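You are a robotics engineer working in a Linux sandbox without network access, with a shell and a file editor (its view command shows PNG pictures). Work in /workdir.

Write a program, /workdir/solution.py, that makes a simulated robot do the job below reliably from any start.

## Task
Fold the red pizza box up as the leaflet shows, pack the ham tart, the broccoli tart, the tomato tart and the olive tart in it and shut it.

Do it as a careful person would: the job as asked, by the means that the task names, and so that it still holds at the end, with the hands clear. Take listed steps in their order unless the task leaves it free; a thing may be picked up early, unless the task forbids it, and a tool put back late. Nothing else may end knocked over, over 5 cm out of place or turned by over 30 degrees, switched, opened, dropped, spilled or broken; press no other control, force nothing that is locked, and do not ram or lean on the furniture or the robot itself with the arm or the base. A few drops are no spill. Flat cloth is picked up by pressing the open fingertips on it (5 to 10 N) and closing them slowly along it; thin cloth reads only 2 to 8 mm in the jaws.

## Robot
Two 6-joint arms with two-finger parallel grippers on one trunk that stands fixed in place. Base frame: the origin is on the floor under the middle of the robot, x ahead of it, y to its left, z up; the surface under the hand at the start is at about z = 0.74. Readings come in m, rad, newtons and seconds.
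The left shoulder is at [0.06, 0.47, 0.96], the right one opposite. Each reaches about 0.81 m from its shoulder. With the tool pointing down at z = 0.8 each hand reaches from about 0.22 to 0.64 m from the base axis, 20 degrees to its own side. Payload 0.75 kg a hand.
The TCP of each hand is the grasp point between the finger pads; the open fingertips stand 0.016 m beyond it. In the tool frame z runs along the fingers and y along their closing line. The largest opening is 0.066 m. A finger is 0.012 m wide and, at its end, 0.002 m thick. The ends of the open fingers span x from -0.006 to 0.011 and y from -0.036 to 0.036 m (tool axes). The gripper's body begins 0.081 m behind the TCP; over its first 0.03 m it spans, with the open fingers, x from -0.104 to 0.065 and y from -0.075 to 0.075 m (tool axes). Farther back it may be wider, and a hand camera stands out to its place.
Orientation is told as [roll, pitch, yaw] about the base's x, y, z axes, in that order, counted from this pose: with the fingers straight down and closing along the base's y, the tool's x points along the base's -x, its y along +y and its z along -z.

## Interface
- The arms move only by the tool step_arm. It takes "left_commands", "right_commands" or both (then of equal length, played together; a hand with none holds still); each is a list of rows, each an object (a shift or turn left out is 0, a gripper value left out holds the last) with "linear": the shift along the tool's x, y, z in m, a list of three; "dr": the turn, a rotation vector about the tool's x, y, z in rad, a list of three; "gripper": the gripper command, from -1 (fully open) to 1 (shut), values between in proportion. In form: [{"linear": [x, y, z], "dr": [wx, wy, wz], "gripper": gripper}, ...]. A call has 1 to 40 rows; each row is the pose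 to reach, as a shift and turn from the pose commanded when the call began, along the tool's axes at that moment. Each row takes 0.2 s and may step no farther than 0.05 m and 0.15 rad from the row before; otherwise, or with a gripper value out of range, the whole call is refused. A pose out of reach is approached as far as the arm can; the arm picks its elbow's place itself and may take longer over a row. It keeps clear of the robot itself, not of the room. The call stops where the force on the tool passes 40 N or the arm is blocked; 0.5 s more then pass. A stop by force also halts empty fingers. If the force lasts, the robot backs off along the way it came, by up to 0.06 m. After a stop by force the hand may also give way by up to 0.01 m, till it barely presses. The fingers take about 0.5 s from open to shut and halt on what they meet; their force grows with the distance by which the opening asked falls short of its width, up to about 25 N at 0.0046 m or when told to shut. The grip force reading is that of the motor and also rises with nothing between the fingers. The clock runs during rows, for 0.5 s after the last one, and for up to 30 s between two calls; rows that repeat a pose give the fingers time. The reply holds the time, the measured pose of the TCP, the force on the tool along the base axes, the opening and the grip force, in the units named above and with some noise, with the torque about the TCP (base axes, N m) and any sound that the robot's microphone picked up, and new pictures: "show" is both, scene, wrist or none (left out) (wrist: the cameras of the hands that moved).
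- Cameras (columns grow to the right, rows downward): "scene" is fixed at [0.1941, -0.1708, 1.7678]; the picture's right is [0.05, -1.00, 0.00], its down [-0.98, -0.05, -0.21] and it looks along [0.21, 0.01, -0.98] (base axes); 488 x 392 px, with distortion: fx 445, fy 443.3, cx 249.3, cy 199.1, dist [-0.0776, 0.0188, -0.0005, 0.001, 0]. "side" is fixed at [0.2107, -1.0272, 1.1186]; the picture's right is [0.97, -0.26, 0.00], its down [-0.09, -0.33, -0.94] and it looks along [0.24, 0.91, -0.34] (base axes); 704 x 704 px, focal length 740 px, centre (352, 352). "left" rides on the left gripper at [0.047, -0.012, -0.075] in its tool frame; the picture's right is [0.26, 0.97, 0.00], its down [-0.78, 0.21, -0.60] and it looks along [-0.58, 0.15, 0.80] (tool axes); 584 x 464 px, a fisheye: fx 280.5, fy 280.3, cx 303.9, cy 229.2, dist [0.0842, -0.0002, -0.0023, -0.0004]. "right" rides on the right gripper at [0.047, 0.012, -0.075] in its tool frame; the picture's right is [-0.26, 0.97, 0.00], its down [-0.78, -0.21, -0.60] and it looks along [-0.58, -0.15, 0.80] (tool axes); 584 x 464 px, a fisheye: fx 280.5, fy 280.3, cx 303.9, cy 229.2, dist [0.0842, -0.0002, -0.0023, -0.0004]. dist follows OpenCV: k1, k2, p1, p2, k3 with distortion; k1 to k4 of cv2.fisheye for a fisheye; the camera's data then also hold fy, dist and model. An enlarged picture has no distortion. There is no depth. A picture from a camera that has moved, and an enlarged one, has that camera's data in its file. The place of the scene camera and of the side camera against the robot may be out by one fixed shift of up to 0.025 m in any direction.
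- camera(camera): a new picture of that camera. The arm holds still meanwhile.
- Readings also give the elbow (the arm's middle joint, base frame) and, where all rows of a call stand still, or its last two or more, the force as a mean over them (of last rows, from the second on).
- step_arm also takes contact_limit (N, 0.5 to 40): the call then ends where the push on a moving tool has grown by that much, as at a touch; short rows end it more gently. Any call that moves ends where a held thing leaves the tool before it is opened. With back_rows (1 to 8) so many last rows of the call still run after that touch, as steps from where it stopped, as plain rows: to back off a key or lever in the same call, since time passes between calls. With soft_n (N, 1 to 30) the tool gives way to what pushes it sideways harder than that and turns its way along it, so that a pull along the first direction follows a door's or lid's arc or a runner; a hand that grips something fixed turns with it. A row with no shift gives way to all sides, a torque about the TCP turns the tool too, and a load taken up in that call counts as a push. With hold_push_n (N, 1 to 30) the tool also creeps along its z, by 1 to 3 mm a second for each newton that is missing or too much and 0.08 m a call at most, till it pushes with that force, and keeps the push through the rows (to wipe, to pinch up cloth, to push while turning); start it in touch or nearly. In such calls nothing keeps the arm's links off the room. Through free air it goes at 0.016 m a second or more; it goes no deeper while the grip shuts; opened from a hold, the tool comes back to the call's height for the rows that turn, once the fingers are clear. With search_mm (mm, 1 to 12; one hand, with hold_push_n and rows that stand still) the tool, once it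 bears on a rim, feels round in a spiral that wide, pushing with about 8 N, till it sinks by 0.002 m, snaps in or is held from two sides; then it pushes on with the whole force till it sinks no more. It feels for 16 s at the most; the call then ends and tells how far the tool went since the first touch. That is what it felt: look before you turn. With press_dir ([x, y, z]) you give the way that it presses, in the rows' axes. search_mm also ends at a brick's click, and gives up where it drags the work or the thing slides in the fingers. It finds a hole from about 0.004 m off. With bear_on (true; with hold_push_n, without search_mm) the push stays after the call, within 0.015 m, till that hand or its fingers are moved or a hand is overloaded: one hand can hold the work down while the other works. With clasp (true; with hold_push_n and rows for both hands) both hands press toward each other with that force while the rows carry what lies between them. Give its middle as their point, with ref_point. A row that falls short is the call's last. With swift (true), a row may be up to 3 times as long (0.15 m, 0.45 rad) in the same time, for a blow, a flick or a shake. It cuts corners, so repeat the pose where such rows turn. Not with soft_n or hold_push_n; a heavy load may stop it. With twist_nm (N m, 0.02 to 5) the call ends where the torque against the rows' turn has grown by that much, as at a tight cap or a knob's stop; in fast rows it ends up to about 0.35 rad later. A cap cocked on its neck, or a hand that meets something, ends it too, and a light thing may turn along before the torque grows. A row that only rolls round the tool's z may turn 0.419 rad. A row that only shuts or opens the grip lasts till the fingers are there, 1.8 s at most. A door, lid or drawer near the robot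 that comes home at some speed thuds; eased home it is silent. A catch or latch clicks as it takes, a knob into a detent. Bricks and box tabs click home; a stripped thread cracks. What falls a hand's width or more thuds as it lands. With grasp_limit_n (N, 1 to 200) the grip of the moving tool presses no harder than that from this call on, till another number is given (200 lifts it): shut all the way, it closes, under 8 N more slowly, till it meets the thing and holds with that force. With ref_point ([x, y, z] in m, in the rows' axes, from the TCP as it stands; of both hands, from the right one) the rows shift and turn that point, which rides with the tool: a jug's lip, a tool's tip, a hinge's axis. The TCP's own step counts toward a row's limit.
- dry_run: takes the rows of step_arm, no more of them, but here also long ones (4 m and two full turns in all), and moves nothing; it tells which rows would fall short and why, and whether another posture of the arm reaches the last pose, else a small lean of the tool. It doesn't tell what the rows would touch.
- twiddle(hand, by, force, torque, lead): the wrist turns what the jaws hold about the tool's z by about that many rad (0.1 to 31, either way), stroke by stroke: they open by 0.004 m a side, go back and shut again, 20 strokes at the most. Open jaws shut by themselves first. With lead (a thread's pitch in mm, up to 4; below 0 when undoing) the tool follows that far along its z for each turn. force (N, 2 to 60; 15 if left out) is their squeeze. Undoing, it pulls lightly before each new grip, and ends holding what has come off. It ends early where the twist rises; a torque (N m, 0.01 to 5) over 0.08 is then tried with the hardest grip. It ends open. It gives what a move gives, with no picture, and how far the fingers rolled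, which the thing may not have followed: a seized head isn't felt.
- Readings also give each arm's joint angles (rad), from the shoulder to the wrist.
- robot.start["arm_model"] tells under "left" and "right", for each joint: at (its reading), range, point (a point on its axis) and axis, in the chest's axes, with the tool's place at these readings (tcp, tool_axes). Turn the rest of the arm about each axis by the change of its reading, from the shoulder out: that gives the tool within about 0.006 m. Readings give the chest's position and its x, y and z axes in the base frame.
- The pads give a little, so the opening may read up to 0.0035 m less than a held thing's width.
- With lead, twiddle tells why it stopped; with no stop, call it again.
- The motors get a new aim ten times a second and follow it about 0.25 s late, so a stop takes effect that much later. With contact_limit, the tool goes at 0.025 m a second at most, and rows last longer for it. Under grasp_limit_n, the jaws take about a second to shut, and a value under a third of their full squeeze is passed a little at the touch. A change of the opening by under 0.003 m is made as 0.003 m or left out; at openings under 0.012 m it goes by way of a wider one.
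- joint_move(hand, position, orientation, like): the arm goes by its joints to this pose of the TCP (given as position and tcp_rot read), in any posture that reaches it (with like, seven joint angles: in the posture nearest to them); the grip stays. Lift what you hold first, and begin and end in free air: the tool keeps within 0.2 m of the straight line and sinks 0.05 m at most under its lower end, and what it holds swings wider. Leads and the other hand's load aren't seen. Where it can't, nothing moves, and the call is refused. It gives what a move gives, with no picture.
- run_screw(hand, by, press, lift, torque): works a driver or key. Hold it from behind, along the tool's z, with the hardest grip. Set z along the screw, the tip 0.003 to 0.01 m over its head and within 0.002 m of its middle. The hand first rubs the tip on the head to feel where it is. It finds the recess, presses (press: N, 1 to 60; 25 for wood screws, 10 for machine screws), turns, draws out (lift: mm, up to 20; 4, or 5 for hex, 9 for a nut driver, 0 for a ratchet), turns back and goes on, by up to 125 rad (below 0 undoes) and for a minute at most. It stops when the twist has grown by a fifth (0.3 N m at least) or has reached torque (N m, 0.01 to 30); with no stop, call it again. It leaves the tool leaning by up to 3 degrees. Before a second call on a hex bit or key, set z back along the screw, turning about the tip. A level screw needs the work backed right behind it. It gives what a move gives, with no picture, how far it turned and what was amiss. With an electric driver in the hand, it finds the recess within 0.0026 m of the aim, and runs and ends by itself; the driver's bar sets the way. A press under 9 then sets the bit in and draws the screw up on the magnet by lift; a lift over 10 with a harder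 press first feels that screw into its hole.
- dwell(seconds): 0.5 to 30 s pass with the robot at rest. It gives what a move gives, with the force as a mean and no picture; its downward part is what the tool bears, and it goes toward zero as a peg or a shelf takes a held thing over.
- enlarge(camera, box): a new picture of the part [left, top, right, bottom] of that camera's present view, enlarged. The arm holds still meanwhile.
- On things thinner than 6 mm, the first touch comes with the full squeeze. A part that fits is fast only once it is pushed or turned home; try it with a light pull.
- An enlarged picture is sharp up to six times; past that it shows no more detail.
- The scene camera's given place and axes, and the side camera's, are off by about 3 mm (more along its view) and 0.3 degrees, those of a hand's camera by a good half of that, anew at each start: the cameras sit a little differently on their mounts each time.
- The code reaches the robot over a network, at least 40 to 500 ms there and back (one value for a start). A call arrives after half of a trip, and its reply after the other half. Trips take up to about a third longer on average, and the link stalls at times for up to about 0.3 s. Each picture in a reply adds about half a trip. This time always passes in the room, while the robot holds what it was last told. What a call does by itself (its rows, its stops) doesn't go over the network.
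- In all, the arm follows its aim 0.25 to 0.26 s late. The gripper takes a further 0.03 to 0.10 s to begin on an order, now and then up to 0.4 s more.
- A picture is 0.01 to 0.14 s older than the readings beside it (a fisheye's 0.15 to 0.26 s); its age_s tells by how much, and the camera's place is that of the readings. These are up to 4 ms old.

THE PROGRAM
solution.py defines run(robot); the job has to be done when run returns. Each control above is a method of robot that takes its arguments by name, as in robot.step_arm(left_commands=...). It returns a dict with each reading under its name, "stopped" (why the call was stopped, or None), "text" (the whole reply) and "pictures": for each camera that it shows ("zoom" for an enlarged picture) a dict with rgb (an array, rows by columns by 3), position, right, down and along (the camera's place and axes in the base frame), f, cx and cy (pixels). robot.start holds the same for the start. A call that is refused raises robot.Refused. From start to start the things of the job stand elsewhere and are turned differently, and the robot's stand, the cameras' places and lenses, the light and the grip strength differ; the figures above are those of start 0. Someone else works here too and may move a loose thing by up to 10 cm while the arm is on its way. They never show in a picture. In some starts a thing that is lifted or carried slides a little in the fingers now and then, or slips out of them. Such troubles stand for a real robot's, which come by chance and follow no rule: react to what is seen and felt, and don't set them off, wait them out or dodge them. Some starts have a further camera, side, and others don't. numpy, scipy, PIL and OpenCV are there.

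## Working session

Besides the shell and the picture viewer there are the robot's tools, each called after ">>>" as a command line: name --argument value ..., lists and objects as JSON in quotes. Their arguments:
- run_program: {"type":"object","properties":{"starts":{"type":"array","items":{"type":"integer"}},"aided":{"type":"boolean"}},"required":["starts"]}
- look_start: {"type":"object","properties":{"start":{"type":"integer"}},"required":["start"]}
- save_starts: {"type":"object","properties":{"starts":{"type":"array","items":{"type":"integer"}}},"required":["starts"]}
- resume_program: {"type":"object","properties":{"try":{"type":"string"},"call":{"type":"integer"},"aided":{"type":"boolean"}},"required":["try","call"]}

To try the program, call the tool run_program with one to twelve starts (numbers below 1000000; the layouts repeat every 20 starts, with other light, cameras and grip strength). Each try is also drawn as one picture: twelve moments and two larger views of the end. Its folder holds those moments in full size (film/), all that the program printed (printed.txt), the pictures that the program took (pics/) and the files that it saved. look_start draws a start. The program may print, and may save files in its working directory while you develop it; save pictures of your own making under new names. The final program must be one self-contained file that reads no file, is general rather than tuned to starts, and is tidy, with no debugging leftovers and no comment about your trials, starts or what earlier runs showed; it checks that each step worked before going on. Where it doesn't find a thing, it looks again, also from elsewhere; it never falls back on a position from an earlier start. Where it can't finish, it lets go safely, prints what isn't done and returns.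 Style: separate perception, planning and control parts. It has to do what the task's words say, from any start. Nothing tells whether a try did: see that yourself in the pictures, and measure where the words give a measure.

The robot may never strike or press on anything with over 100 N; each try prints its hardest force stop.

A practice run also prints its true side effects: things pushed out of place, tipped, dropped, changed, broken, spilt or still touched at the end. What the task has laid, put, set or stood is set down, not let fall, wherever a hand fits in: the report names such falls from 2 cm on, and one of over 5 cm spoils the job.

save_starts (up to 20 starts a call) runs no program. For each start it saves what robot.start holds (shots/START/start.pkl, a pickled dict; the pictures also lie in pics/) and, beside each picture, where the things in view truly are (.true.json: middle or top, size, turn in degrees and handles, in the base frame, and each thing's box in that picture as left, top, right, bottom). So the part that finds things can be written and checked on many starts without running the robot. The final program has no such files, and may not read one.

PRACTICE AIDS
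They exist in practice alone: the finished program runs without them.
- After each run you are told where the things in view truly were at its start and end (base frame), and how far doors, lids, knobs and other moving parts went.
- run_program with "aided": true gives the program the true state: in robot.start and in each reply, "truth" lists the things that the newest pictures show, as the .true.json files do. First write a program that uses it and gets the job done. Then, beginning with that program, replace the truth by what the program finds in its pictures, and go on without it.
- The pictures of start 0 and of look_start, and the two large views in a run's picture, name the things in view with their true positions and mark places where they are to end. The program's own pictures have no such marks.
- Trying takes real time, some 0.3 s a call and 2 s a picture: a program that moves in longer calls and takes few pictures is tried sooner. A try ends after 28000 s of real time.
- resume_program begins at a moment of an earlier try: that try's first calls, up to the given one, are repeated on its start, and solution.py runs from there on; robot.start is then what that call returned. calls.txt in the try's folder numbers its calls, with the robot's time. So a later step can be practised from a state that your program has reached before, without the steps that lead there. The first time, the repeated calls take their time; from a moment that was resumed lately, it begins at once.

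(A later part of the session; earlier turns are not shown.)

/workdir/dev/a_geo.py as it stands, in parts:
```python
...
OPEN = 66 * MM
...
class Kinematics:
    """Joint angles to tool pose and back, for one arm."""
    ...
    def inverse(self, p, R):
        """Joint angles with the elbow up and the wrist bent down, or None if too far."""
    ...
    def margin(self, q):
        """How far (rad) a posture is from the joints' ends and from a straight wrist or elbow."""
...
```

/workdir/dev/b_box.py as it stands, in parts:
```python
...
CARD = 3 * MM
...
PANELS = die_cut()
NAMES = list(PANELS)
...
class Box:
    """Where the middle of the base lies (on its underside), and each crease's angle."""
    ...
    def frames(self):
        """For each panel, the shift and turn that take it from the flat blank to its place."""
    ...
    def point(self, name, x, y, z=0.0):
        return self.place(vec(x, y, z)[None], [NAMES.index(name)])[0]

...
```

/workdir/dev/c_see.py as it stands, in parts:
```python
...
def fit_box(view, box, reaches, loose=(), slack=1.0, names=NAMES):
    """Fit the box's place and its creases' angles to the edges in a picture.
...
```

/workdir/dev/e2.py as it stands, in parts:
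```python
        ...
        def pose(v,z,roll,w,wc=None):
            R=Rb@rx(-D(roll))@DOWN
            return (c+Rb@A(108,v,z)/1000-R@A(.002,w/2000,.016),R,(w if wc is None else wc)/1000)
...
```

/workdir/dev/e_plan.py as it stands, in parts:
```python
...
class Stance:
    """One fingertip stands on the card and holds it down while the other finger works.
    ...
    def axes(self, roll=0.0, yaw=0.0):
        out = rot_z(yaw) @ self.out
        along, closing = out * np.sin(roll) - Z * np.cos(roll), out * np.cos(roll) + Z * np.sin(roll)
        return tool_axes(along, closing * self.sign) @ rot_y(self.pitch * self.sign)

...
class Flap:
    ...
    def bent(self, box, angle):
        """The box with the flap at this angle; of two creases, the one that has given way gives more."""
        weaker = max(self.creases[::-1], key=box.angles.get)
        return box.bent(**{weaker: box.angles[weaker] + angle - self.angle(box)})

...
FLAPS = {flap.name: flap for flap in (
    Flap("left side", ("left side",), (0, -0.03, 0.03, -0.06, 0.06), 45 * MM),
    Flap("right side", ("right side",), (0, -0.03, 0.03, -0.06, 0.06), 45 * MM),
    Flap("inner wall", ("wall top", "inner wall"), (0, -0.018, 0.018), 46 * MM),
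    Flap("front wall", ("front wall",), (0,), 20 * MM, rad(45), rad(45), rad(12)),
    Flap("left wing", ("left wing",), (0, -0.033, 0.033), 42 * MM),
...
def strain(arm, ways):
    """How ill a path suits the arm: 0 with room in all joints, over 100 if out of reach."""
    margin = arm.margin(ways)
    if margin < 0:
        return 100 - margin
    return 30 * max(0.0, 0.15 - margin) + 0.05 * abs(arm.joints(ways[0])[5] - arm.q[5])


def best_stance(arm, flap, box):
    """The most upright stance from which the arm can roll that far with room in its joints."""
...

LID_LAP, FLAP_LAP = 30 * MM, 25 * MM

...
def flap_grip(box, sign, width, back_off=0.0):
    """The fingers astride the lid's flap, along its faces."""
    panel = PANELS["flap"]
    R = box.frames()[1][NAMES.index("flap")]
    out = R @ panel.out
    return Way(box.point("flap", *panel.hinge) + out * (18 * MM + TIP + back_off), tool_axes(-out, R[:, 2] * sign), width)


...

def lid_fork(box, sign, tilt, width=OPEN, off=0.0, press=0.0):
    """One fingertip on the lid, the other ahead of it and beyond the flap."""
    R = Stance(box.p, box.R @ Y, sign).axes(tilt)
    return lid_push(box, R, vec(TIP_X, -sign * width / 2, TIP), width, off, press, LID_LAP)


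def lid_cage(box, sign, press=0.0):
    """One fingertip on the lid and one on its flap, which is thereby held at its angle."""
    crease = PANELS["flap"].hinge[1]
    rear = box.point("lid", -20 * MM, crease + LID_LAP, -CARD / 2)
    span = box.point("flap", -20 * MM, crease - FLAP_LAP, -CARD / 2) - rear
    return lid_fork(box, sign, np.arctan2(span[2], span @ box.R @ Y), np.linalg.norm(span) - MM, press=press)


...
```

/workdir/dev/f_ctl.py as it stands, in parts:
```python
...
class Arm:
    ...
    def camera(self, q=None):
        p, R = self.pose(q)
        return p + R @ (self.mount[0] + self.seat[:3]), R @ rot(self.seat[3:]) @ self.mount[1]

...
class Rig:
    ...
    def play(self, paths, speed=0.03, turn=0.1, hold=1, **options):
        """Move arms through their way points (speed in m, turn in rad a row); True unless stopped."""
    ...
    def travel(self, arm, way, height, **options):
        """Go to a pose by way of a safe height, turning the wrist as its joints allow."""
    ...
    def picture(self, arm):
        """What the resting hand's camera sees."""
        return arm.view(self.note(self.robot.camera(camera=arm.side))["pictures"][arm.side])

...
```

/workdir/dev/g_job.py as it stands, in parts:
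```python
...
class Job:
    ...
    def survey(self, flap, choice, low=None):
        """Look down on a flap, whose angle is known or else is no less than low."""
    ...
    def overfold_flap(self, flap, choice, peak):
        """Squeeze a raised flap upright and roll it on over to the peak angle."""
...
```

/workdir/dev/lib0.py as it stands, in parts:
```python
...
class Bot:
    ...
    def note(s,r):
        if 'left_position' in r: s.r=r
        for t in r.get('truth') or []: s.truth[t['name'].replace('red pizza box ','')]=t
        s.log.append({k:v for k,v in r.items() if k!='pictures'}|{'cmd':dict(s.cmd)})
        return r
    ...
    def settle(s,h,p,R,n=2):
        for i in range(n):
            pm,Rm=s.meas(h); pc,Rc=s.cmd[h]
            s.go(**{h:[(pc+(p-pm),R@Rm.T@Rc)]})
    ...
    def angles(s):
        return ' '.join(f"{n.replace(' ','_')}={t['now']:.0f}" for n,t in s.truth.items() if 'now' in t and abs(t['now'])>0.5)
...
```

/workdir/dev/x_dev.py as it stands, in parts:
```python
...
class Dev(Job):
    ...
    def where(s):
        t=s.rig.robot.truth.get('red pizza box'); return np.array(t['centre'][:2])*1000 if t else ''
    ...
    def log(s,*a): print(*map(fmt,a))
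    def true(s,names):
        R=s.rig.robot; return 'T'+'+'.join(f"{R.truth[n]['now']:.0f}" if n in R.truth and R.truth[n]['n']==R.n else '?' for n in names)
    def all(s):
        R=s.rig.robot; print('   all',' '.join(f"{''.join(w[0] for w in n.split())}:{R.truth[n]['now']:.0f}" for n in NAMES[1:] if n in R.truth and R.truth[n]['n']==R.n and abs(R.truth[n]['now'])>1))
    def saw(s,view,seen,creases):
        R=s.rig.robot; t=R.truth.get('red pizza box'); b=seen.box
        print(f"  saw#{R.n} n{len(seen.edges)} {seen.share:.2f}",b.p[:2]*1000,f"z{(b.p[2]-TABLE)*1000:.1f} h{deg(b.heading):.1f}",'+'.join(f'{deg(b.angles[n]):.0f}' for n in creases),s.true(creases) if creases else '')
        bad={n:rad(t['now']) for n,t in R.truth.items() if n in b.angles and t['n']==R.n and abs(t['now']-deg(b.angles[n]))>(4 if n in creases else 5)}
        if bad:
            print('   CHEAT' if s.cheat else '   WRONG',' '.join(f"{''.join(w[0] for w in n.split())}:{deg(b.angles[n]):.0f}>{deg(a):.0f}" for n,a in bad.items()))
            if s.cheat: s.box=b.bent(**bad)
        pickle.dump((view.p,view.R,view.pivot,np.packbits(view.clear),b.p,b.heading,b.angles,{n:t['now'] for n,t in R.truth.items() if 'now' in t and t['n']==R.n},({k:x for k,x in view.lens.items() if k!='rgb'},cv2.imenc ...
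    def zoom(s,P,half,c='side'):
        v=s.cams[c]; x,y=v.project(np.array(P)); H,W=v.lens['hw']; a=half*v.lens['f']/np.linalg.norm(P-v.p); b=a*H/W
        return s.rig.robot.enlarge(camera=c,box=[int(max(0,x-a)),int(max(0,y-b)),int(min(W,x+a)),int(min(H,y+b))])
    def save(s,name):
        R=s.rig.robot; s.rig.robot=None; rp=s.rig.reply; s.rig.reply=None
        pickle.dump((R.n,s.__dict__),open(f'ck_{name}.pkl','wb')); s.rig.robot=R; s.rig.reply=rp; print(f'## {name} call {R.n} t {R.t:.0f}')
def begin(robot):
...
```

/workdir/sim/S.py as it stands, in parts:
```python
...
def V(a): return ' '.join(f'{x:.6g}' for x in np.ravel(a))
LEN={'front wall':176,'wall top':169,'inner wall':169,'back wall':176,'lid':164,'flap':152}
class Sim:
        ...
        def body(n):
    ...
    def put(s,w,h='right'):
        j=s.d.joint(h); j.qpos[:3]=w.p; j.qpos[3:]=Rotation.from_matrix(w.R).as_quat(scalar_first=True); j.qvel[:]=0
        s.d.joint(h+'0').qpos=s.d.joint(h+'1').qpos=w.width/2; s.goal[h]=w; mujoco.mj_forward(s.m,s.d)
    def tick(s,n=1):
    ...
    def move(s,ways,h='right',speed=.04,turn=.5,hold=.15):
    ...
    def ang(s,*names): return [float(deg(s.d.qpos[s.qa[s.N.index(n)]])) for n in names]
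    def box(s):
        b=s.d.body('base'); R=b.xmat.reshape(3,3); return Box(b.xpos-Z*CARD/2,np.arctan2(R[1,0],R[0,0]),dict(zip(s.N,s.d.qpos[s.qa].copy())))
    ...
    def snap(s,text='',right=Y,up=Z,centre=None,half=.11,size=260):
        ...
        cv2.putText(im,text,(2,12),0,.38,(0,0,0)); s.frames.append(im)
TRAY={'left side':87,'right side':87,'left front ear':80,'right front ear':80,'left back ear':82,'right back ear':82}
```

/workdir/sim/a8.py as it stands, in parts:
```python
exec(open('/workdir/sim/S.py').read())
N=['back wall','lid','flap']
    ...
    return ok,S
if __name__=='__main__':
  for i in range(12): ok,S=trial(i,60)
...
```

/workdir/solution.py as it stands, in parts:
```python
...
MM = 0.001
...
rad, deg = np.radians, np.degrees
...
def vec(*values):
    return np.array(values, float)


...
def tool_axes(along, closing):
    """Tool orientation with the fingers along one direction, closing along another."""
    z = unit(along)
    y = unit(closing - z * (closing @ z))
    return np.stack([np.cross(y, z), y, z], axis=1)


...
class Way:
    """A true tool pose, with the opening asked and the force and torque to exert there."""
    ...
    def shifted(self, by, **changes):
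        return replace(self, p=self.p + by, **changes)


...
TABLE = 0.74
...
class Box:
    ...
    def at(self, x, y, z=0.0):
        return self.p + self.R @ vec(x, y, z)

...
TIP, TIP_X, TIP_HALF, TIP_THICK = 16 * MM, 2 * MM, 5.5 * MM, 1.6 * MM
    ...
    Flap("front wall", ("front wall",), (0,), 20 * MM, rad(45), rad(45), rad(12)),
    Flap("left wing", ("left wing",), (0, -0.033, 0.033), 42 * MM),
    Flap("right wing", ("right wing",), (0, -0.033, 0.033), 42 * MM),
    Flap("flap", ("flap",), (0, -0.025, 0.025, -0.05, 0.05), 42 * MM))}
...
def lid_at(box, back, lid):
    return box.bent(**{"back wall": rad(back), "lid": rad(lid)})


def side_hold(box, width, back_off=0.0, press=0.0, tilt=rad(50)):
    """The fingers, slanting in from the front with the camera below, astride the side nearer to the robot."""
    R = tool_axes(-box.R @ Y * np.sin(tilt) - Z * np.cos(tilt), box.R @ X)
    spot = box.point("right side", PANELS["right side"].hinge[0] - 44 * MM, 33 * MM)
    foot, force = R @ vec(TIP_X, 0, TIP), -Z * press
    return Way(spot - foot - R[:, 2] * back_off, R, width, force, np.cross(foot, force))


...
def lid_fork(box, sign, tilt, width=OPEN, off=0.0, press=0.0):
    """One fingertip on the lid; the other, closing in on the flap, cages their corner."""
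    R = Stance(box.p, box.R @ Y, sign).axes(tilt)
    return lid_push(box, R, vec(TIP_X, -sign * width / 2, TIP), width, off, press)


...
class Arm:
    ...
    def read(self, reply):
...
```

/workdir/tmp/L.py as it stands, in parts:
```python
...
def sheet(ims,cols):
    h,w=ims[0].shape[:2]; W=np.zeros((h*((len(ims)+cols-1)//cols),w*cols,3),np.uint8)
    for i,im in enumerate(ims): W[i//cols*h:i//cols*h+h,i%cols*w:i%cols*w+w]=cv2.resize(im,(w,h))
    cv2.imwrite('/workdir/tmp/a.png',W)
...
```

View /workdir/start0/pics/000_scene.png

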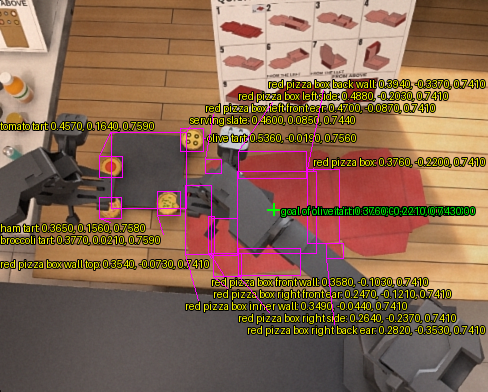

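```bash
cd /workdir; cat tmp/L.py; sed -n '/^def run/,/^STATE/p' runs/044_start0/solution.py | cut -c1-220 | head -30; cat runs/050_start0/printed.txt | cut -c1-150 | tail -24
cat > sim/a9.py <<'E'
exec(open('/workdir/sim/S.py').read())
N=['back wall','lid','flap']
def rim_press(box,u,height=0.,press=0.,tilt=rad(50),lap=5*MM):
    R=tool_axes(-box.R@Y*np.sin(tilt)-Z*np.cos(tilt),box.R@X)
    foot=R@vec(TIP_X+TIP_HALF+lap*.35,0,TIP-lap); f=-Z*press
    return Way(box.at(u,.0838,.0561+height)-foot,R,0.,f,np.cross(foot,f))
def trial(i,REST,show=True,E=2.5,P=20):
    rng=np.random.default_rng(i)
    sl,sb,sf,mu,muf,muc=rng.uniform((.7,.85,.7,.35,.5,.3),(1.15,1.2,1.15,.7,.7,.55)); err=rng.uniform(-E,E,2); errl=rng.uniform(-2,2,3); rest=REST+rng.uniform(-4,4)
    S=Sim({**TRAY,'left side':90,'right side':90,'left front ear':90,'right front ear':90,'front wall':90,'wall top':90,'inner wall':90,'left wing':91,'right wing':91,'flap':rest,'back wall':45,'lid':8},peak={'back wall':85},scale={'lid':sl,'back wall':sb,'flap':sf},mu_c=muc,mu_t=mu,mu_f=muf,My=.4,lock=True); S.tick(50)
    S.m.body('base').mass+=.1
    b=S.box(); bl=replace(b,p=b.p+errl*MM); b.p=b.p+vec(65,*err)*MM; sn=lambda t:S.snap(t,centre=vec(.4,-.21,.87),half=.16,size=300)
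    S.put(side_hold(bl,.02),'left'); S.move([side_hold(bl,0.),side_hold(bl,0.,press=16)],'left')
    S.put(lid_fork(lid_at(b,40,5),1,rad(62),0.)); L=[]
    rp=lambda:L.append('+'.join(f'{a:.0f}' for a in S.ang(*N))+f'/{(S.box().p[1]+.23)*1000:.0f},{deg(S.box().heading):.0f}')
    S.move([lid_fork(lid_at(b,a,13),1,rad(65),0.) for a in (50,65,84)]+[lid_fork(lid_at(b,84,13),1,rad(65),.048),lid_cage(lid_at(b,92,22,REST+10),1,2)],speed=.1); sn('release')
    S.move([side_hold(bl,0.),side_hold(bl,.012),side_hold(bl,.012,.05),side_hold(bl,.012,.05).shifted(Y*.03)],'left',speed=.15); rp()
    bl=replace(S.box(),p=S.box().p*(1,1,0)+Z*TABLE+errl*MM); b=replace(bl,p=bl.p-errl*MM+vec(65,*err)*MM)
    S.move([rim_press(bl,-.075,.02),rim_press(bl,-.075),rim_press(bl,-.075,0,P)],'left',speed=.1); rp(); sn('rim')
    S.move([lid_cage(lid_at(b,*p),1,2) for p in ((90,42,REST+10),(87,58,REST+14))],speed=.08); rp()
    for p,F in (((87,66,88),5),((87,70,102),7),((87,81,102),7)):
        w=lid_cage(lid_at(b,*p),1,2); S.move([replace(w,force=w.force-Y*F)]); rp(); sn(str(p))
    S.move([lid_fork(lid_at(b,87,82),1,rad(-20),.052,press=3),lid_fork(lid_at(b,87,86),1,0.,.052,press=4),lid_fork(lid_at(b,87,94),1,rad(10),.052,press=8)],speed=.06); rp()
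    S.move([rim_press(bl,-.075,.02).shifted(Y*.03)],'left',speed=.2)
    S.move([S.goal['right'].shifted(Z*.06,force=0*Z)],hold=1); rp(); sn('end'); ok=sum(S.ang(*N[:2]))>177 and S.ang('flap')[0]>70
    if show: print('ok ' if ok else 'BAD',(vec(sl,sb,sf,mu,muf,muc)*100).round().astype(int),int(rest),*L)
    return ok,S
if __name__=='__main__':
  for i in range(8): ok,S=trial(i,58)
  sheet(S.frames,6)
E
time python3 sim/a9.py
```

```text
import glob,json,pickle,sys,time
exec(''.join(open(f).read() for f in sorted(glob.glob('/workdir/dev/[a-w]_*.py'))))
np.set_printoptions(precision=1, suppress=True, linewidth=160)
def load(p):
    d=json.load(open(p+'.json')); d['rgb']=cv2.imread(p+'.png')[...,::-1].copy(); return d
def draw(v,s,k=1):
    im=cv2.resize(v.rgb[...,::-1],None,fx=k,fy=k); m=cv2.resize(v.clear,None,fx=k,fy=k)
    cv2.drawContours(im,cv2.findContours(m,cv2.RETR_LIST,cv2.CHAIN_APPROX_SIMPLE)[0],-1,(255,255,0))
    if s:
        for q in expected_edges(v,s.box).pixels: cv2.circle(im,(int((q[0]+.5)*k),int((q[1]+.5)*k)),1,(255,0,0),-1)
        for q in s.edges.pixels: cv2.circle(im,(int((q[0]+.5)*k),int((q[1]+.5)*k)),1,(0,255,0),-1)
    return im
def sheet(ims,cols):
    h,w=ims[0].shape[:2]; W=np.zeros((h*((len(ims)+cols-1)//cols),w*cols,3),np.uint8)
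    for i,im in enumerate(ims): W[i//cols*h:i//cols*h+h,i%cols*w:i%cols*w+w]=cv2.resize(im,(w,h))
    cv2.imwrite('/workdir/tmp/a.png',W)
def truths(s):
    T={}
    for f in glob.glob(f'/workdir/shots/{s}/pics/*.true.json'):
        for t in json.load(open(f))['things']: T[t['name']]=t
    return T
def looks(run):
    out=[]
    for f in sorted(glob.glob(run+'/look*.pkl')):
        n=int(f.split('look')[-1][:-4]); p,R,piv,clear,bp,h,ang,T,(c,png)=pickle.load(open(f,'rb'))
        v=View(dict(c,rgb=cv2.imdecode(png,1))); v.p,v.R,v.pivot=p,R,piv; v.clear=np.unpackbits(clear)[:v.clear.size].reshape(v.clear.shape)
        out.append((n,v,Box(bp,h,ang),T))
    return out
def run(robot):
    j=begin(robot); rig,arm=j.rig,j.right
    N=['front wall','wall top','inner wall']
    def sync(): j.box=j.box.bent(**{n:rad(rig.robot.truth[n]['now']) for n in N})
    f=FLAPS['front wall']; c=(0,1,0.)
    j.overfold_flap(f,c,rad(91)); j.survey(f,c,0.); sync(); j.all(); j.save('fw')
    for be in (25,15):
        a,b,back=straighten_path(j.box,1,rad(be))
        rig.travel(arm,a[0],TABLE+.14); rig.move(arm,a[1:2],speed=.014); rig.settle(arm); rig.move(arm,a[2:],speed=.005,hold=2)
        for part in (b[:4],b[4:7],b[7:]):
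            rig.move(arm,part,speed=.003,turn=.03); j.log((arm.pose()[0]-arm.goal.p)*1000,arm.width*1000,arm.grip_force,j.true(N))
        rig.move(arm,back,speed=.012); j.survey(f,c,0.); sync(); j.all()
        if j.box.angles['inner wall']<rad(54): break
    j.save('st')
    path=lock_path(j.box,1)
    rig.travel(arm,path[0],TABLE+.14); rig.settle(arm); rig.move(arm,[path[1]],speed=.01)
    for w in path[2:]:
        rig.move(arm,[w],speed=.004,hold=1); rig.picture(arm)
        j.log((arm.pose()[0]-w.p)*1000,arm.width*1000,arm.grip_force,arm.force,j.true(N+['left side','left front ear']),j.where())
    for k in (3,6):
        rig.move(arm,[replace(w.shifted(-Z*k*MM),force=-Z*15)],speed=.002,hold=2); rig.picture(arm)
        j.log((arm.pose()[0]-w.p)*1000,arm.width*1000,arm.grip_force,arm.force,j.true(N+['left side','left front ear']))
    j.save('sq'); rig.note(rig.robot.dwell(seconds=20))
    rig.move(arm,[replace(w,width=.03),replace(w,width=.066),replace(w,width=.066).shifted(Z*.08)]); rig.picture(arm); j.log(j.true(N+['left side','left front ear']))
STATE='eJytWAtYE8cWJiQBBKFU8VEtFLXg21ptFRUzUFQQJLZaWqx+DXlssqEhGzaJEfHe21IIUNcHsshHLaBiRbQgLSog6kBtvRWvglasisXXVbEoQXuloLXc2d1EKCVo+3W+fDs7O+ecOfPPP+fM5ENBVq6XA1siV/L+QY+j+KRaRVN8PaFBzyXoPZMe/xHN9AhJQkYYaDF6wXSaBPQikJJxe
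(75, 12) T?+31+89+91+89 [ 411. -234.] R [ 0.4 -2.2 -0.5] 49.8 L [-0.1  0.3 -2.1] 1.8
(90, 14) T?+31+89+91+89 [ 411. -234.] R [ 0.1 -1.1  0.9] 49.8 L [-0.1  0.3 -2.1] 1.8
back T?+12+89+91+89 [ 411. -234.] R [-1.5  1.3  0.1] 49.8 L [-0.1  0.3 -2.1] 1.8
## up call 596 t 1551
1 0.4
(60, 8) T?+16+89+91+89 [ 411. -234.] R [ 0.  -1.2 -0.1] 65.0 L [-0.1  0.3 -2.2] 1.8
(75, 12) T?+21+89+91+89 [ 411. -234.] R [-0.4 -1.5 -1.3] 65.0 L [-0.1  0.3 -2.2] 1.8
(88, 12) T?+24+89+91+89 [ 411. -234.] R [-0.3 -2.  -1.9] 40.2 L [-0.1  0.3 -2.2] 1.8
(90, 25) T?+31+102+91+89 [ 411. -234.] R [ 0.4 -1.4 -0.2] 31.2 L [-0.1  0.3 -2.2] 1.8
## caged call 605 t 1568
left off T85+31+106+91+89 [ 411. -233.] R [ 0.7 -0.6 -1.2] 29.2 L [-0.2 -1.7 -0.5] 12.0
(90, 40) T?+39+110+91+89 [ 411. -233.] R [ 0.3 -0.7  0.9] 29.2 L [-0.2 -1.6 -0.5] 12.0
(89, 55) T?+53+113+91+89 [ 410. -234.] R [-0.1 -0.4  0.5] 29.2 L [-0.2 -1.6 -0.5] 12.0
(87, 70) T?+67+112+91+89 [ 410. -236.] R [-0.7 -0.8  0.2] 29.4 L [-0.1 -1.6 -0.5] 12.0
(85, 81) T?+76+111+91+89 [ 410. -238.] R [-1.1  0.  -0.5] 29.4 L [-0.1 -1.6 -0.5] 12.0
(85, 86) T?+82+109+91+89 [ 410. -238.] R [-0.9 -0.2 -0.8] 29.4 L [-0.1 -1.6 -0.5] 12.0
(88, 85) T?+84+95+91+89 [ 410. -238.] R [-1.  -0.5 -3.8] 49.8 L [-0.1 -1.6 -0.5] 12.0
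(90, 90) T?+90+92+91+89 [ 410. -238.] R [-0.7 -0.1 -2.3] 49.8 L [-0.1 -1.6 -0.5] 12.0
(90, 90) T?+92+91+91+90 [ 410. -238.] R [-2.2 -1.  -5.9] 49.8 L [-0.1 -1.6 -0.5] 12.0
## shut call 620 t 1603
0.0 T?+90+91+91+90 [ 409. -238.] R [-2.3 -1.3 -3.1] 49.8 L [-0.2 -1.6 -0.5] 12.0
0.0 T?+86+91+91+90 [ 409. -238.] R [-1.2 -0.7 -2.8] 49.8 L [-0.2 -1.6 -0.5] 12.0
0.1 T?+74+92+91+90 [ 409. -238.] R [-0.8 -1.5 -2.1] 49.8 L [-0.2 -1.6 -0.5] 12.0
end T?+74+92+91+90 [ 409. -238.] R [-0.8 -1.4 -2. ] 49.8 L [-0.2 -1.5 -0.4] 12.0
BAD [99 94 72 36 66 53] 54 87+27+66/5,3 87+27+66/5,3 84+61+68/5,2 85+68+76/1,-1 86+71+85/-1,-2 87+78+90/-2,-3 87+79+87/-1,-2 86+68+54/27,1
BAD [ 93 118  76  68  56  41] 58 80+36+64/5,5 79+36+63/5,5 84+61+75/6,5 85+67+92/5,5 86+71+101/3,4 87+79+102/1,3 87+85+121/2,3 86+72+67/6,1
BAD [ 82  95 107  38  62  48] 55 79+38+61/3,2 78+38+61/3,2 84+61+70/3,1 86+70+69/-4,-4 86+71+79/-5,-5 87+78+85/-5,-5 87+87+49/-4,-4 86+71+50/15,-3
ok  [ 74  93 106  55  52  41] 58 79+38+60/3,2 79+38+61/3,2 84+61+71/4,2 85+69+78/-0,-0 86+71+89/-2,-2 87+78+96/-2,-2 87+84+102/-2,-2 88+94+83/4,-4
ok  [112 103 114  38  62  39] 57 86+28+69/7,4 86+28+69/6,4 84+61+70/6,4 86+69+74/1,0 86+71+84/-1,-1 86+76+93/-1,-1 87+84+96/-0,-1 88+94+83/5,-3
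BAD [106 113  93  45  51  40] 55 82+34+65/3,2 82+34+65/4,2 84+61+71/4,2 86+69+75/-2,-2 86+72+82/-4,-4 87+79+84/-5,-4 87+87+46/-5,-4 86+72+43/9,-4
ok  [94 97 87 48 70 46] 60 87+28+68/3,1 87+27+69/3,1 84+61+70/3,1 85+68+81/1,0 86+71+92/-1,-1 87+77+98/-1,-2 87+85+120/-0,-1 88+90+88/6,-5
ok  [ 98 116 105  43  56  52] 56 80+35+61/5,2 80+34+62/5,2 84+60+72/5,2 85+67+79/1,-1 86+71+85/-2,-3 86+76+93/-2,-3 87+84+95/-2,-3 88+93+84/4,-5
real	0m15.119s
user	0m15.217s
sys	0m0.059s
```

```bash
cd /workdir; python3 - <<'E'
import re
s=open('dev/e_plan.py').read()
i=s.index('def lid_fork(')
open('tmp/old_lid.py','w').write(s[i:])
s=s[:i]+'''def lid_fork(box, sign, tilt, lever, width=0.0, off=0.0, press=0.0):
    """The upper fingertip on the lid, this far from its crease; the other finger is behind and below."""
    R = Stance(box.p, box.R @ Y, sign).axes(tilt)
    normal = box.frames()[1][NAMES.index("lid")][:, 2]
    foot = R @ vec(TIP_X, sign * (width / 2 + MM), TIP)
    spot = box.point("lid", 0, PANELS["lid"].hinge[1] - lever, -CARD / 2 - off)
    return Way(spot - foot, R, width, normal * press, np.cross(foot, normal * press))


def lid_straddle(box, sign, press, push=0.0):
    """One fingertip presses on the lid near its crease, the other backs up the back wall."""
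    crease = PANELS["lid"].hinge[1]
    rear = box.point("back wall", 0, crease + 11 * MM, -CARD / 2)
    span = box.point("lid", 0, crease - LID_LEVER, -CARD / 2) - rear
    tilt = min(np.arctan2(span[2], span @ box.R @ Y), rad(60))
    way = lid_fork(box, sign, tilt, LID_LEVER, min(np.linalg.norm(span) - MM, OPEN), press=press)
    force = box.R @ Y * push
    return replace(way, force=way.force + force, torque=way.torque + np.cross(rear - way.p, force))


def rim_press(box, sign, height=0.0, press=0.0):
    """The shut fingers, slanting in from the front, on the top of the front wall."""
    R = Stance(box.p, -box.R @ Y, sign).axes(rad(52))
    foot, force = R @ vec(TIP_X, -sign * 4 * MM, TIP - 4 * MM), -Z * press
    return Way(box.at(0, FRONT_FACE - 10 * MM, RIM + height) - foot, R, 0.0, force, np.cross(foot, force))


def flap_tuck(box, sign, off=0.0, push=0.0):
    """The upper fingertip on the flap. The lower one meets the front wall when the flap is just inside it."""
    R = Stance(box.p, -box.R @ Y, sign).axes(np.arccos(TUCK_REACH / (TUCK_WIDTH + 2 * MM)))
    spot = box.point("flap", 0, PANELS["flap"].hinge[1] - 31 * MM, -CARD / 2 - off)
    foot, force = R @ vec(TIP_X, sign * (TUCK_WIDTH / 2 + 2 * MM), TIP), -box.R @ Y * push
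    return Way(spot - foot, R, TUCK_WIDTH, force, np.cross(foot, force))


'''
s=s.replace("LID_LAP, FLAP_LAP = 30 * MM, 25 * MM","RIM, FRONT_FACE = 56.1 * MM, 93.1 * MM\nLID_LEVER, TUCK_WIDTH, TUCK_REACH = 54 * MM, 28 * MM, 14 * MM")
open('dev/e_plan.py','w').write(s)
E
cat > sim/a10.py <<'E'
exec(open('/workdir/sim/S.py').read())
N=['back wall','lid','flap']
def trial(i,REST,show=True,E=2.):
    rng=np.random.default_rng(i)
    sl,sb,sf,mu,muf,muc=rng.uniform((.7,.85,.7,.35,.5,.3),(1.15,1.2,1.15,.7,.7,.55)); err=rng.uniform(-E,E,3); errl=rng.uniform(-E,E,3); rest=REST+rng.uniform(-3,3)
    S=Sim({**TRAY,'left side':90,'right side':90,'left front ear':90,'right front ear':90,'front wall':90,'wall top':90,'inner wall':90,'left wing':91,'right wing':91,'flap':rest,'back wall':45,'lid':8},peak={'back wall':85},scale={'lid':sl,'back wall':sb,'flap':sf},mu_c=muc,mu_t=mu,mu_f=muf,My=.37,lock=True); S.m.body('base').mass+=.1; S.tick(50)
    b=S.box(); bl=replace(b,p=b.p+errl*MM); b.p=b.p+err*MM; sn=lambda t:S.snap(t,centre=vec(.4,-.23,.87),half=.17,size=300)
    S.put(rim_press(bl,1,.01),'left'); S.move([rim_press(bl,1),rim_press(bl,1,0,22)],'left')
    S.put(lid_fork(lid_at(b,40,5),1,rad(64),.15)); L=[]
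    rp=lambda:L.append('+'.join(f'{a:.0f}' for a in S.ang(*N))+f'/{(S.box().p[1]+.23)*1000:.0f}')
    S.move([lid_fork(lid_at(b,a,l),1,rad(64),r,press=F) for a,l,r,F in ((55,12,.14,0),(68,12,.1,2),(80,12,.07,3))]+[lid_straddle(lid_at(b,90,l),1,5) for l in (16,30,45,58)],speed=.1); rp(); sn('release')
    t0=flap_tuck(lid_at(bl,90,70,REST),1,.012)
    S.move([rim_press(bl,1),rim_press(bl,1,.004),rim_press(bl,1,.004).shifted(Y*.05)],'left',speed=.1); rp()
    S.move([lid_straddle(lid_at(b,90,70),1,5,2)]); rp()
    S.move([t0.shifted(Y*.04),t0],'left',speed=.1); sn('near')
    for f,F in ((REST,0),(65,2),(78,4),(90,6),(101,9),(101,17)):
        S.move({'left':[flap_tuck(lid_at(bl,90,71,f),1,push=F)],'right':[lid_straddle(lid_at(b,90,71),1,5,F+1)]},hold=0)
    rp(); sn('pushed')
    for l,F,P in ((76,15,7),(80,14,11)):
        S.move({'left':[flap_tuck(lid_at(bl,90,l,99),1,push=F).shifted(-Z*.003)],'right':[lid_straddle(lid_at(b,90,l),1,P,F)]})
    rp(); sn('in')
    S.move({'left':[flap_tuck(lid_at(bl,90,80,99),1).shifted(Y*.012)],'right':[lid_straddle(lid_at(b,90,83),1,13,0)]}); rp()
    S.move({'left':[flap_tuck(lid_at(bl,90,80,99),1).shifted(Y*.05)],'right':[lid_straddle(lid_at(b,89,93),1,16,0)]},speed=.08); rp(); sn('home')
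    S.move([S.goal['right'].shifted(Z*.06-Y*.02,force=0*Z,torque=0*Z)],hold=1); rp(); sn('end'); ok=sum(S.ang(*N[:2]))>177 and S.ang('flap')[0]>70
    if show: print('ok ' if ok else 'BAD',(vec(sl,sb,sf,mu,muf,muc)*100).round().astype(int),int(rest),*L,f"pk{deg(S.peak[S.N.index('flap')]):.0f}")
    return ok,S
if __name__=='__main__':
  for i in range(14): ok,S=trial(i,51)
  sheet(S.frames,6)
  k=Kinematics('left'); kr=Kinematics('right')
  for x,y in ((.4,-.19),(.4,-.23),(.4,-.27),(.36,-.27),(.36,-.3)):
    b=Box(vec(x,y,TABLE),0.)
    print(x,y,[[round(min(k.margin(k.inverse(w.p,w.R)) for w in ws),2) for ws in ([rim_press(b,s),rim_press(b,s,.04)],[flap_tuck(lid_at(b,90,80,99),s)])] for s in (1,-1)],round(k.margin(k.inverse(side_hold(b.bent(**{'right side':1.57}),0).p,side_hold(b,0).R)),2),[round(min(kr.margin(kr.inverse(w.p,w.R)) for w in (lid_fork(lid_at(b,40,5),s,rad(64),.15),lid_straddle(lid_at(b,90,16),s,0),lid_straddle(lid_at(b,90,90),s,0))),2) for s in (1,-1)])
E
time python3 sim/a10.py | sed 's/np.float64//g'
```

```text
ok  [99 94 72 36 66 53] 53 90+56+53/1 90+56+53/2 90+68+53/2 91+70+100/1 90+79+102/2 87+83+91/7 88+95+83/12 88+94+84/8 pk102
ok  [ 93 118  76  68  56  41] 49 89+57+50/1 89+58+50/1 89+70+50/1 89+72+98/1 89+81+100/1 88+86+90/3 88+95+83/2 88+94+83/2 pk100
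ok  [ 82  95 107  38  62  48] 50 90+57+51/1 90+58+51/1 90+70+51/1 87+76+92/0 88+84+95/1 87+85+90/3 88+95+82/1 88+94+83/-2 pk95
ok  [ 74  93 106  55  52  41] 50 89+58+51/1 89+58+51/1 89+71+51/1 87+74+94/1 88+83+96/1 87+85+90/2 88+95+82/2 88+94+83/2 pk96
ok  [112 103 114  38  62  39] 50 90+53+51/1 90+53+51/1 90+65+51/1 90+69+99/1 90+78+100/1 87+81+91/4 88+95+82/1 88+94+83/-2 pk100
ok  [106 113  93  45  51  40] 50 90+56+51/1 90+55+51/1 90+69+51/1 87+76+93/1 88+84+96/1 88+87+89/2 88+95+82/2 88+94+83/-0 pk96
BAD [94 97 87 48 70 46] 48 90+55+48/1 90+55+48/1 90+68+48/1 90+71+101/0 90+72+98/0 88+84+62/0 88+88+41/0 58+53+55/36 pk102
ok  [ 98 116 105  43  56  52] 49 90+55+50/1 90+56+50/1 90+67+50/2 90+69+100/1 90+79+102/1 87+82+91/5 88+95+82/5 88+94+83/2 pk102
ok  [ 85 120  84  63  67  40] 49 88+60+49/1 87+62+49/1 88+73+49/1 88+75+94/1 88+84+97/1 88+87+89/3 88+95+82/3 88+94+83/2 pk97
ok  [109  95  97  62  64  53] 48 91+58+48/1 90+58+48/2 90+70+48/2 89+73+97/2 90+82+102/2 88+85+90/4 88+95+83/5 88+94+83/5 pk102
ok  [113  92 107  40  60  33] 51 91+56+52/1 90+55+52/2 90+68+52/3 90+70+99/2 90+79+102/2 87+85+90/6 88+95+82/4 88+94+83/1 pk102
ok  [ 76 102  97  36  53  53] 51 88+58+52/1 87+60+52/2 87+72+52/2 89+71+97/0 88+82+97/1 87+82+91/3 88+95+82/1 88+94+83/-1 pk98
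BAD [ 81 118  79  41  57  36] 48 87+59+49/1 85+62+49/3 86+72+49/3 89+70+100/0 90+74+96/-0 88+85+59/-0 88+88+39/-0 56+56+54/36 pk101
BAD [109 115 106  44  52  54] 48 90+52+49/1 90+52+49/1 90+66+49/1 88+72+97/1 88+74+94/1 88+85+58/0 88+88+43/-0 57+53+52/37 pk98
0.4 -0.19 [[(-0.07), (0.24)], [(0.27), (0.23)]] 0.22 [(0.5), (0.14)]
0.4 -0.23 [[(0.14), (0.15)], [(0.15), (0.14)]] 0.16 [(0.5), (0.02)]
0.4 -0.27 [[(-0.04), (-0.0)], [(-0.07), (0.0)]] -0.07 [(0.5), (-0.08)]
0.36 -0.27 [[(0.11), (0.11)], [(0.1), (0.11)]] 0.06 [(0.43), (-0.07)]
0.36 -0.3 [[(-0.09), (-0.07)], [(-0.12), (-0.01)]] -1.0 [(0.44), (0.02)]
real	0m17.101s
user	0m17.209s
sys	0m0.068s
```

View /workdir/tmp/a.png

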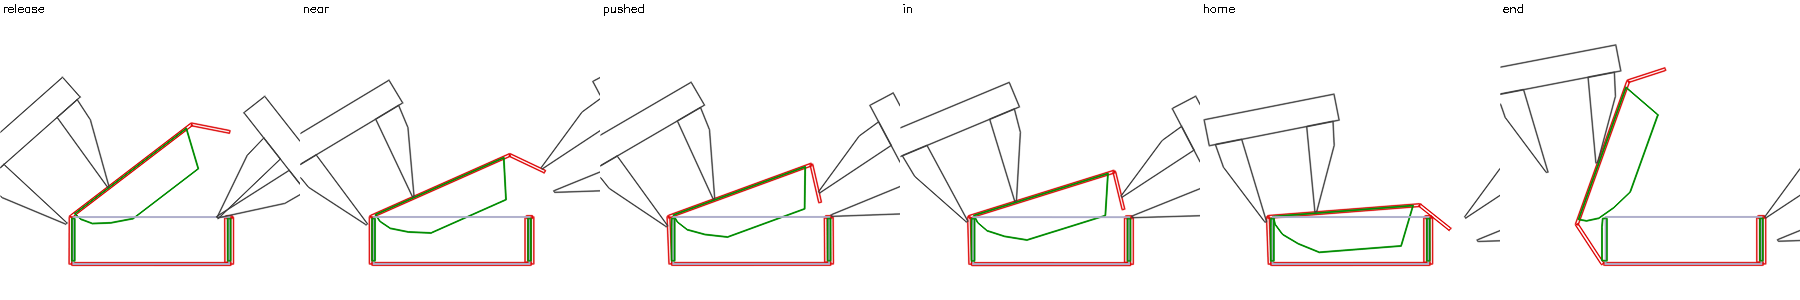

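```bash
cd /workdir; sed -i 's/54 \* MM, 28 \* MM, 14 \* MM/54 * MM, 30 * MM, 14 * MM/' dev/e_plan.py
python3 - <<'E'
s=open('/workdir/sim/a10.py').read()
s=s.replace("for f,F in ((REST,0),(65,2),(78,4),(90,6),(101,9),(101,17)):","for l,f,F in ((70,REST,0),(70,65,2),(70.5,78,4),(72,90,6),(73.5,100,9),(74,100,17)):")
s=s.replace("lid_at(bl,90,71,f)","lid_at(bl,90,l,f)").replace("lid_straddle(lid_at(b,90,71),1,5,F+1)","lid_straddle(lid_at(b,90,l),1,5,F+4)")
s=s.replace("((76,15,7),(80,14,11))","((77,15,8),(80,14,11))").replace("1,P,F)]","1,P,F+3)]")
s=s[:s.index("if __name__")]+"""if __name__=='__main__':
  n=0
  for i in range(60):
    ok,S=trial(i,51,show=i<3,E=2.5); n+=ok
    if not ok: ok,S=trial(i,51,E=2.5); sheet(S.frames,6)
  print(n)
"""
open('/workdir/sim/a10.py','w').write(s)
E
time python3 sim/a10.py
```

```text
ok  [99 94 72 36 66 53] 53 90+56+53/1 90+56+53/2 90+68+53/2 91+73+101/2 90+79+102/3 87+83+91/7 88+95+83/13 88+94+84/9 pk102
ok  [ 93 118  76  68  56  41] 49 89+57+50/1 89+58+50/1 89+70+50/1 90+73+100/2 90+79+102/2 88+86+90/3 88+95+83/3 88+94+83/3 pk102
ok  [ 82  95 107  38  62  48] 50 90+57+51/1 89+58+51/1 90+70+51/1 87+79+94/1 88+84+96/1 87+85+90/3 88+95+82/1 88+94+83/-3 pk96
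BAD [109 115 106  44  52  54] 48 90+52+49/1 90+52+49/1 90+65+49/1 91+64+58/2 90+69+63/2 87+77+37/2 88+88+41/2 57+53+49/37 pk90
59
real	1m10.995s
user	1m11.089s
sys	0m0.079s
```

```bash
cd /workdir
cat > dev/e21.py <<'E'
def run(robot):
    j=begin(robot); rig,arm,L=j.rig,j.right,j.left
    N=['back wall','lid','flap','left wing','right side']
    def rep(t,pic=False):
        if pic: rig.robot.camera(camera='side')
        j.log(t,j.true(N),j.where(),'R',(arm.pose()[0]-arm.goal.p)*1000,arm.width*1000,'L',(L.pose()[0]-L.goal.p)*1000,L.width*1000)
    if rig.robot.n==554:
        f=FLAPS['flap']; c,_=best_stance(arm,f,j.box); j.overfold_flap(f,c,rad(90)); j.survey(f,c,0.); j.all()
        b=j.box=j.box.bent(**{'right side':rad(90),'left side':rad(90)})
        rig.travel(L,side_hold(b,.02,.08),TABLE+.13,hold=0); rig.move(L,[side_hold(b,.02,.03)],speed=.014); rig.settle(L)
        rig.move(L,[side_hold(b,.02)],speed=.01); rig.move(L,[side_hold(b,0.)],hold=3); rig.move(L,[side_hold(b,0.,press=16)],hold=2)
        sign=min((1,-1),key=lambda s:strain(arm,[flap_grip(lid_at(b,a,min(a,12)),s,0.) for a in (0,20,45)]))
        rig.travel(arm,flap_grip(b,sign,.025,.05),TABLE+.12,hold=0); rig.move(arm,[flap_grip(b,sign,.025)],speed=.014); rig.settle(arm)
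        rig.move(arm,[flap_grip(b,sign,0.)],hold=3)
        rig.move(arm,[flap_grip(lid_at(b,a,min(a,8)),sign,0.) for a in range(0,91,5)],speed=.015); rep('lifted',1)
        rig.note(rig.robot.dwell(seconds=15))
        rig.move(arm,[flap_grip(lid_at(b,a,l),sign,0.) for a,l in ((80,6),(70,4),(60,2),(50,2))],speed=.015,hold=0)
        rig.move(arm,[flap_grip(lid_at(b,50,2),sign,.025,o) for o in (0,0,.07)],speed=.015); rep('let go',1)
        rig.move(L,[side_hold(b,0.),side_hold(b,.016),side_hold(b,.016),side_hold(b,.016,.08)],speed=.02)
        rig.travel(L,replace(rim_press(b,1,.09).shifted(Y*.08),width=OPEN),0); v=rig.picture(L); j.box=lid_at(b,50,2); seen=fit_box(v,j.box,(12,6,3,2)); j.box=seen.box; j.saw(v,seen,())
        j.box=replace(j.box,p=b.p,heading=b.heading); j.save('up')
    b=j.box; R=deg(b.angles['flap']); s=1
    rig.move(L,[rim_press(b,s,.01)]); rig.settle(L); rig.move(L,[rim_press(b,s),rim_press(b,s,0,10),rim_press(b,s,0,20)],speed=.004); rep('rim')
    w=lid_fork(lid_at(b,40,2),1,rad(64),.15)
    rig.move(arm,[arm.goal.shifted(-Y*.06)],hold=0); rig.travel(arm,w.shifted(-Y*.08),0,hold=0); rig.move(arm,[w]); rig.settle(arm)
    rig.move(arm,[lid_fork(lid_at(b,a,l),1,rad(64),r,press=F) for a,l,r,F in ((55,10,.14,0),(68,12,.1,2),(80,12,.07,3))],speed=.012); rep('80')
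    rig.move(arm,[lid_straddle(lid_at(b,90,l),1,6) for l in (16,30,45,58)],speed=.008); rep('58',1)
    rig.move(L,[rim_press(b,s),rim_press(b,s,.004),rim_press(b,s,.004).shifted(Y*.05)],speed=.015)
    rig.move(arm,[lid_straddle(lid_at(b,90,70),1,6,2)],speed=.008); rep('70')
    t0=flap_tuck(lid_at(b,90,70,R),s,.02)
    rig.move(L,[t0.shifted(Y*.04),t0],speed=.015); rig.settle(L); rig.picture(L); j.zoom(b.at(0,0,.05),.15); j.save('near')
    for l,f,F in ((70,R,0),(70,65,2),(70.5,78,4),(72,90,6),(73.5,100,9),(74,100,17)):
        rig.play({L:[flap_tuck(lid_at(b,90,l,f),s,push=F)],arm:[lid_straddle(lid_at(b,90,l),1,6,F+4)]},speed=.005); rep((l,f))
    rig.picture(L)
    for l,F,P in ((77,15,8),(80,14,11)):
        rig.play({L:[flap_tuck(lid_at(b,90,l,99),s,push=F).shifted(-Z*.003)],arm:[lid_straddle(lid_at(b,90,l),1,P,F+3)]},speed=.005); rep(l)
    rig.picture(L); w=flap_tuck(lid_at(b,90,80,99),s)
    rig.play({L:[w.shifted(Y*.012)],arm:[lid_straddle(lid_at(b,90,83),1,13,0)]},speed=.03); rep(83)
    rig.play({L:[w.shifted(Y*.05)],arm:[lid_straddle(lid_at(b,89,l),1,16,0) for l in (86,89,93)]},speed=.012); rep(93,1)
    rig.note(rig.robot.dwell(seconds=15)); j.save('shut')
    rig.move(arm,[arm.goal.shifted(Z*.06-Y*.02,force=0*Z,torque=0*Z)]); rep('off',1)
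    for k in range(2): rig.note(rig.robot.dwell(seconds=30)); rep('end',1)
    j.zoom(b.at(0,0,.05),.15)
E
./mk e21.py runs/048_start0/ck_f30.pkl; cat tmp/dry2.py | head -40; python3 tmp/dry2.py | tail -30 | cut -c1-150
```

```text
# smoke test: a robot that goes exactly where it is told
import sys,os,runpy,pickle,numpy as np
from scipy.spatial.transform import Rotation as Ro
os.makedirs('/workdir/tmp/dry',exist_ok=True); os.chdir('/workdir/tmp/dry')
import types; sys.modules['sol']=types.ModuleType('sol'); G={'__name__':'sol'}; exec(open('/workdir/solution.py').read(),G); st=pickle.load(open('/workdir/shots/0/start.pkl','rb'))
D=G['TOOL_DOWN']
class R:
    Refused=RuntimeError
    def __init__(s): s.start=s.r=dict(st,stopped=None,text='')
    def get(s,h): return np.array(s.r[h+'_position']),Ro.from_euler('xyz',s.r[h+'_tcp_rot']).as_matrix()@D
    def set(s,h,p,M): s.r=dict(s.r,**{h+'_position':list(p),h+'_tcp_rot':list(Ro.from_matrix(M@D).as_euler('xyz'))})
    def step_arm(s,**a):
        for h in ('left','right'):
            if h+'_commands' in a:
                c=a[h+'_commands'][-1]; p,M=s.get(h); s.set(h,p+M@c['linear'],M@Ro.from_rotvec(c['dr']).as_matrix()); s.r[h+'_width']=(1-c['gripper'])*.033; s.r['time']+=.2*len(a[h+'_commands'])+.5
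        return s.r
    def joint_move(s,hand,position,orientation): s.r=dict(s.r,**{hand+'_position':position,hand+'_tcp_rot':orientation}); return s.r
    def __getattr__(s,k): return lambda **a: s.r
r=R()
if 'STATE' in G:
    j=G['begin'](r)
    for a in (j.left,j.right): r.set(a.side,a.read_p,a.read_R)
    r.start=r.r
G['Dev'].look=lambda *a,**k:None
G['run'](r)
over 28.6 90.0 w 41.6 41.6 0.1 a -8.7 -19.3 F 0.2 T? 
dwelt T?
   all 
lifted T?+?+?+?+?  R [-1.1  0.8 -7.6] 0.0 L [ -7.1  10.4 -34.3] 0.0
let go T?+?+?+?+?  R [-0.8 -0.9  0.6] 25.0 L [ -7.1  10.4 -34.3] 0.0
  saw#587 n2 0.01 [ 416.3 -226.3] z1.5 h-2.8  
## up call 587 t 61
rim T?+?+?+?+?  R [-0.8 -0.9  0.6] 25.0 L [ -5.9  12.4 -39.7] 0.0
80 T?+?+?+?+?  R [ -6.2   4.4 -10.1] 0.0 L [ -5.9  12.4 -39.7] 0.0
58 T?+?+?+?+?  R [-4.6  3.9 -4.1] 60.9 L [ -5.9  12.4 -39.7] 0.0
70 T?+?+?+?+?  R [-4.9  5.6 -3.4] 59.2 L [ 1.5 -2.7 11.6] 0.0
## near call 609 t 92
(70, np.float64(34.46982760232744)) T?+?+?+?+?  R [-5.3  7.8 -2.7] 59.2 L [-0.1 -0.3 -1.5] 30.0
(70, 65) T?+?+?+?+?  R [-5.7 10.  -2.1] 59.2 L [-3.  -2.3 -2.2] 30.0
(70.5, 78) T?+?+?+?+?  R [-6.1 12.1 -1.4] 59.2 L [-6.  -3.9 -2.6] 30.0
(72, 90) T?+?+?+?+?  R [-6.5 14.3 -0.8] 58.9 L [-8.9 -5.8 -2.4] 30.0
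(73.5, 100) T?+?+?+?+?  R [-7.1 17.6  0.2] 58.7 L [-13.2  -8.7  -1.4] 30.0
(74, 100) T?+?+?+?+?  R [-8.9 26.3  2.8] 58.6 L [-24.  -16.5   3.2] 30.0
77 T?+?+?+?+?  R [-9.2 23.  -0.2] 58.1 L [-20.9 -14.6   2. ] 30.0
80 T?+?+?+?+?  R [-10.5  21.5  -3.6] 57.6 L [-19.5 -13.6   1.2] 30.0
83 T?+?+?+?+?  R [ -8.8   1.8 -11.9] 57.1 L [ 1.7 -3.  17.3] 30.0
93 T?+?+?+?+?  R [-12.1  -1.3 -17.2] 55.3 L [ 1.6 -2.4 12.6] 30.0
## shut call 623 t 116
off T?+?+?+?+?  R [-1.2  2.5  2.6] 55.3 L [ 1.6 -2.4 12.6] 30.0
end T?+?+?+?+?  R [-1.2  2.5  2.6] 55.3 L [ 1.6 -2.4 12.6] 30.0
end T?+?+?+?+?  R [-1.2  2.5  2.6] 55.3 L [ 1.6 -2.4 12.6] 30.0
```

```bash
cd /workdir; python3 - <<'E'
s=open('dev/e21.py').read()
s=s.replace("        sign=min((1,-1),key=lambda s:strain(arm,[flap_grip(lid_at(b,a,min(a,12)),s,0.) for a in (0,20,45)]))",
"        arc=[lid_at(b,a,min(a,8),deg(b.angles['flap'])-a/6) for a in range(0,91,5)]\n        sign=min((1,-1),key=lambda s:strain(arm,[flap_grip(k,s,0.) for k in arc])); j.log(sign,arm.margin([flap_grip(k,sign,0.) for k in arc]))")
s=s.replace("[flap_grip(lid_at(b,a,min(a,8)),sign,0.) for a in range(0,91,5)]","[flap_grip(k,sign,0.) for k in arc]")
s=s.replace("rep((l,f))","rep(f)")
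open('dev/e21.py','w').write(s)
E
./mk e21.py runs/048_start0/ck_f30.pkl; python3 tmp/dry2.py | head -5 | cut -c1-150
```

```text
over 28.6 90.0 w 41.6 41.6 0.1 a -8.7 -19.3 F 0.2 T? 
dwelt T?
   all 
1 0.4
lifted T?+?+?+?+?  R [-0.5  0.7 -7.6] 0.0 L [ -7.1  10.4 -34.3] 0.0
```

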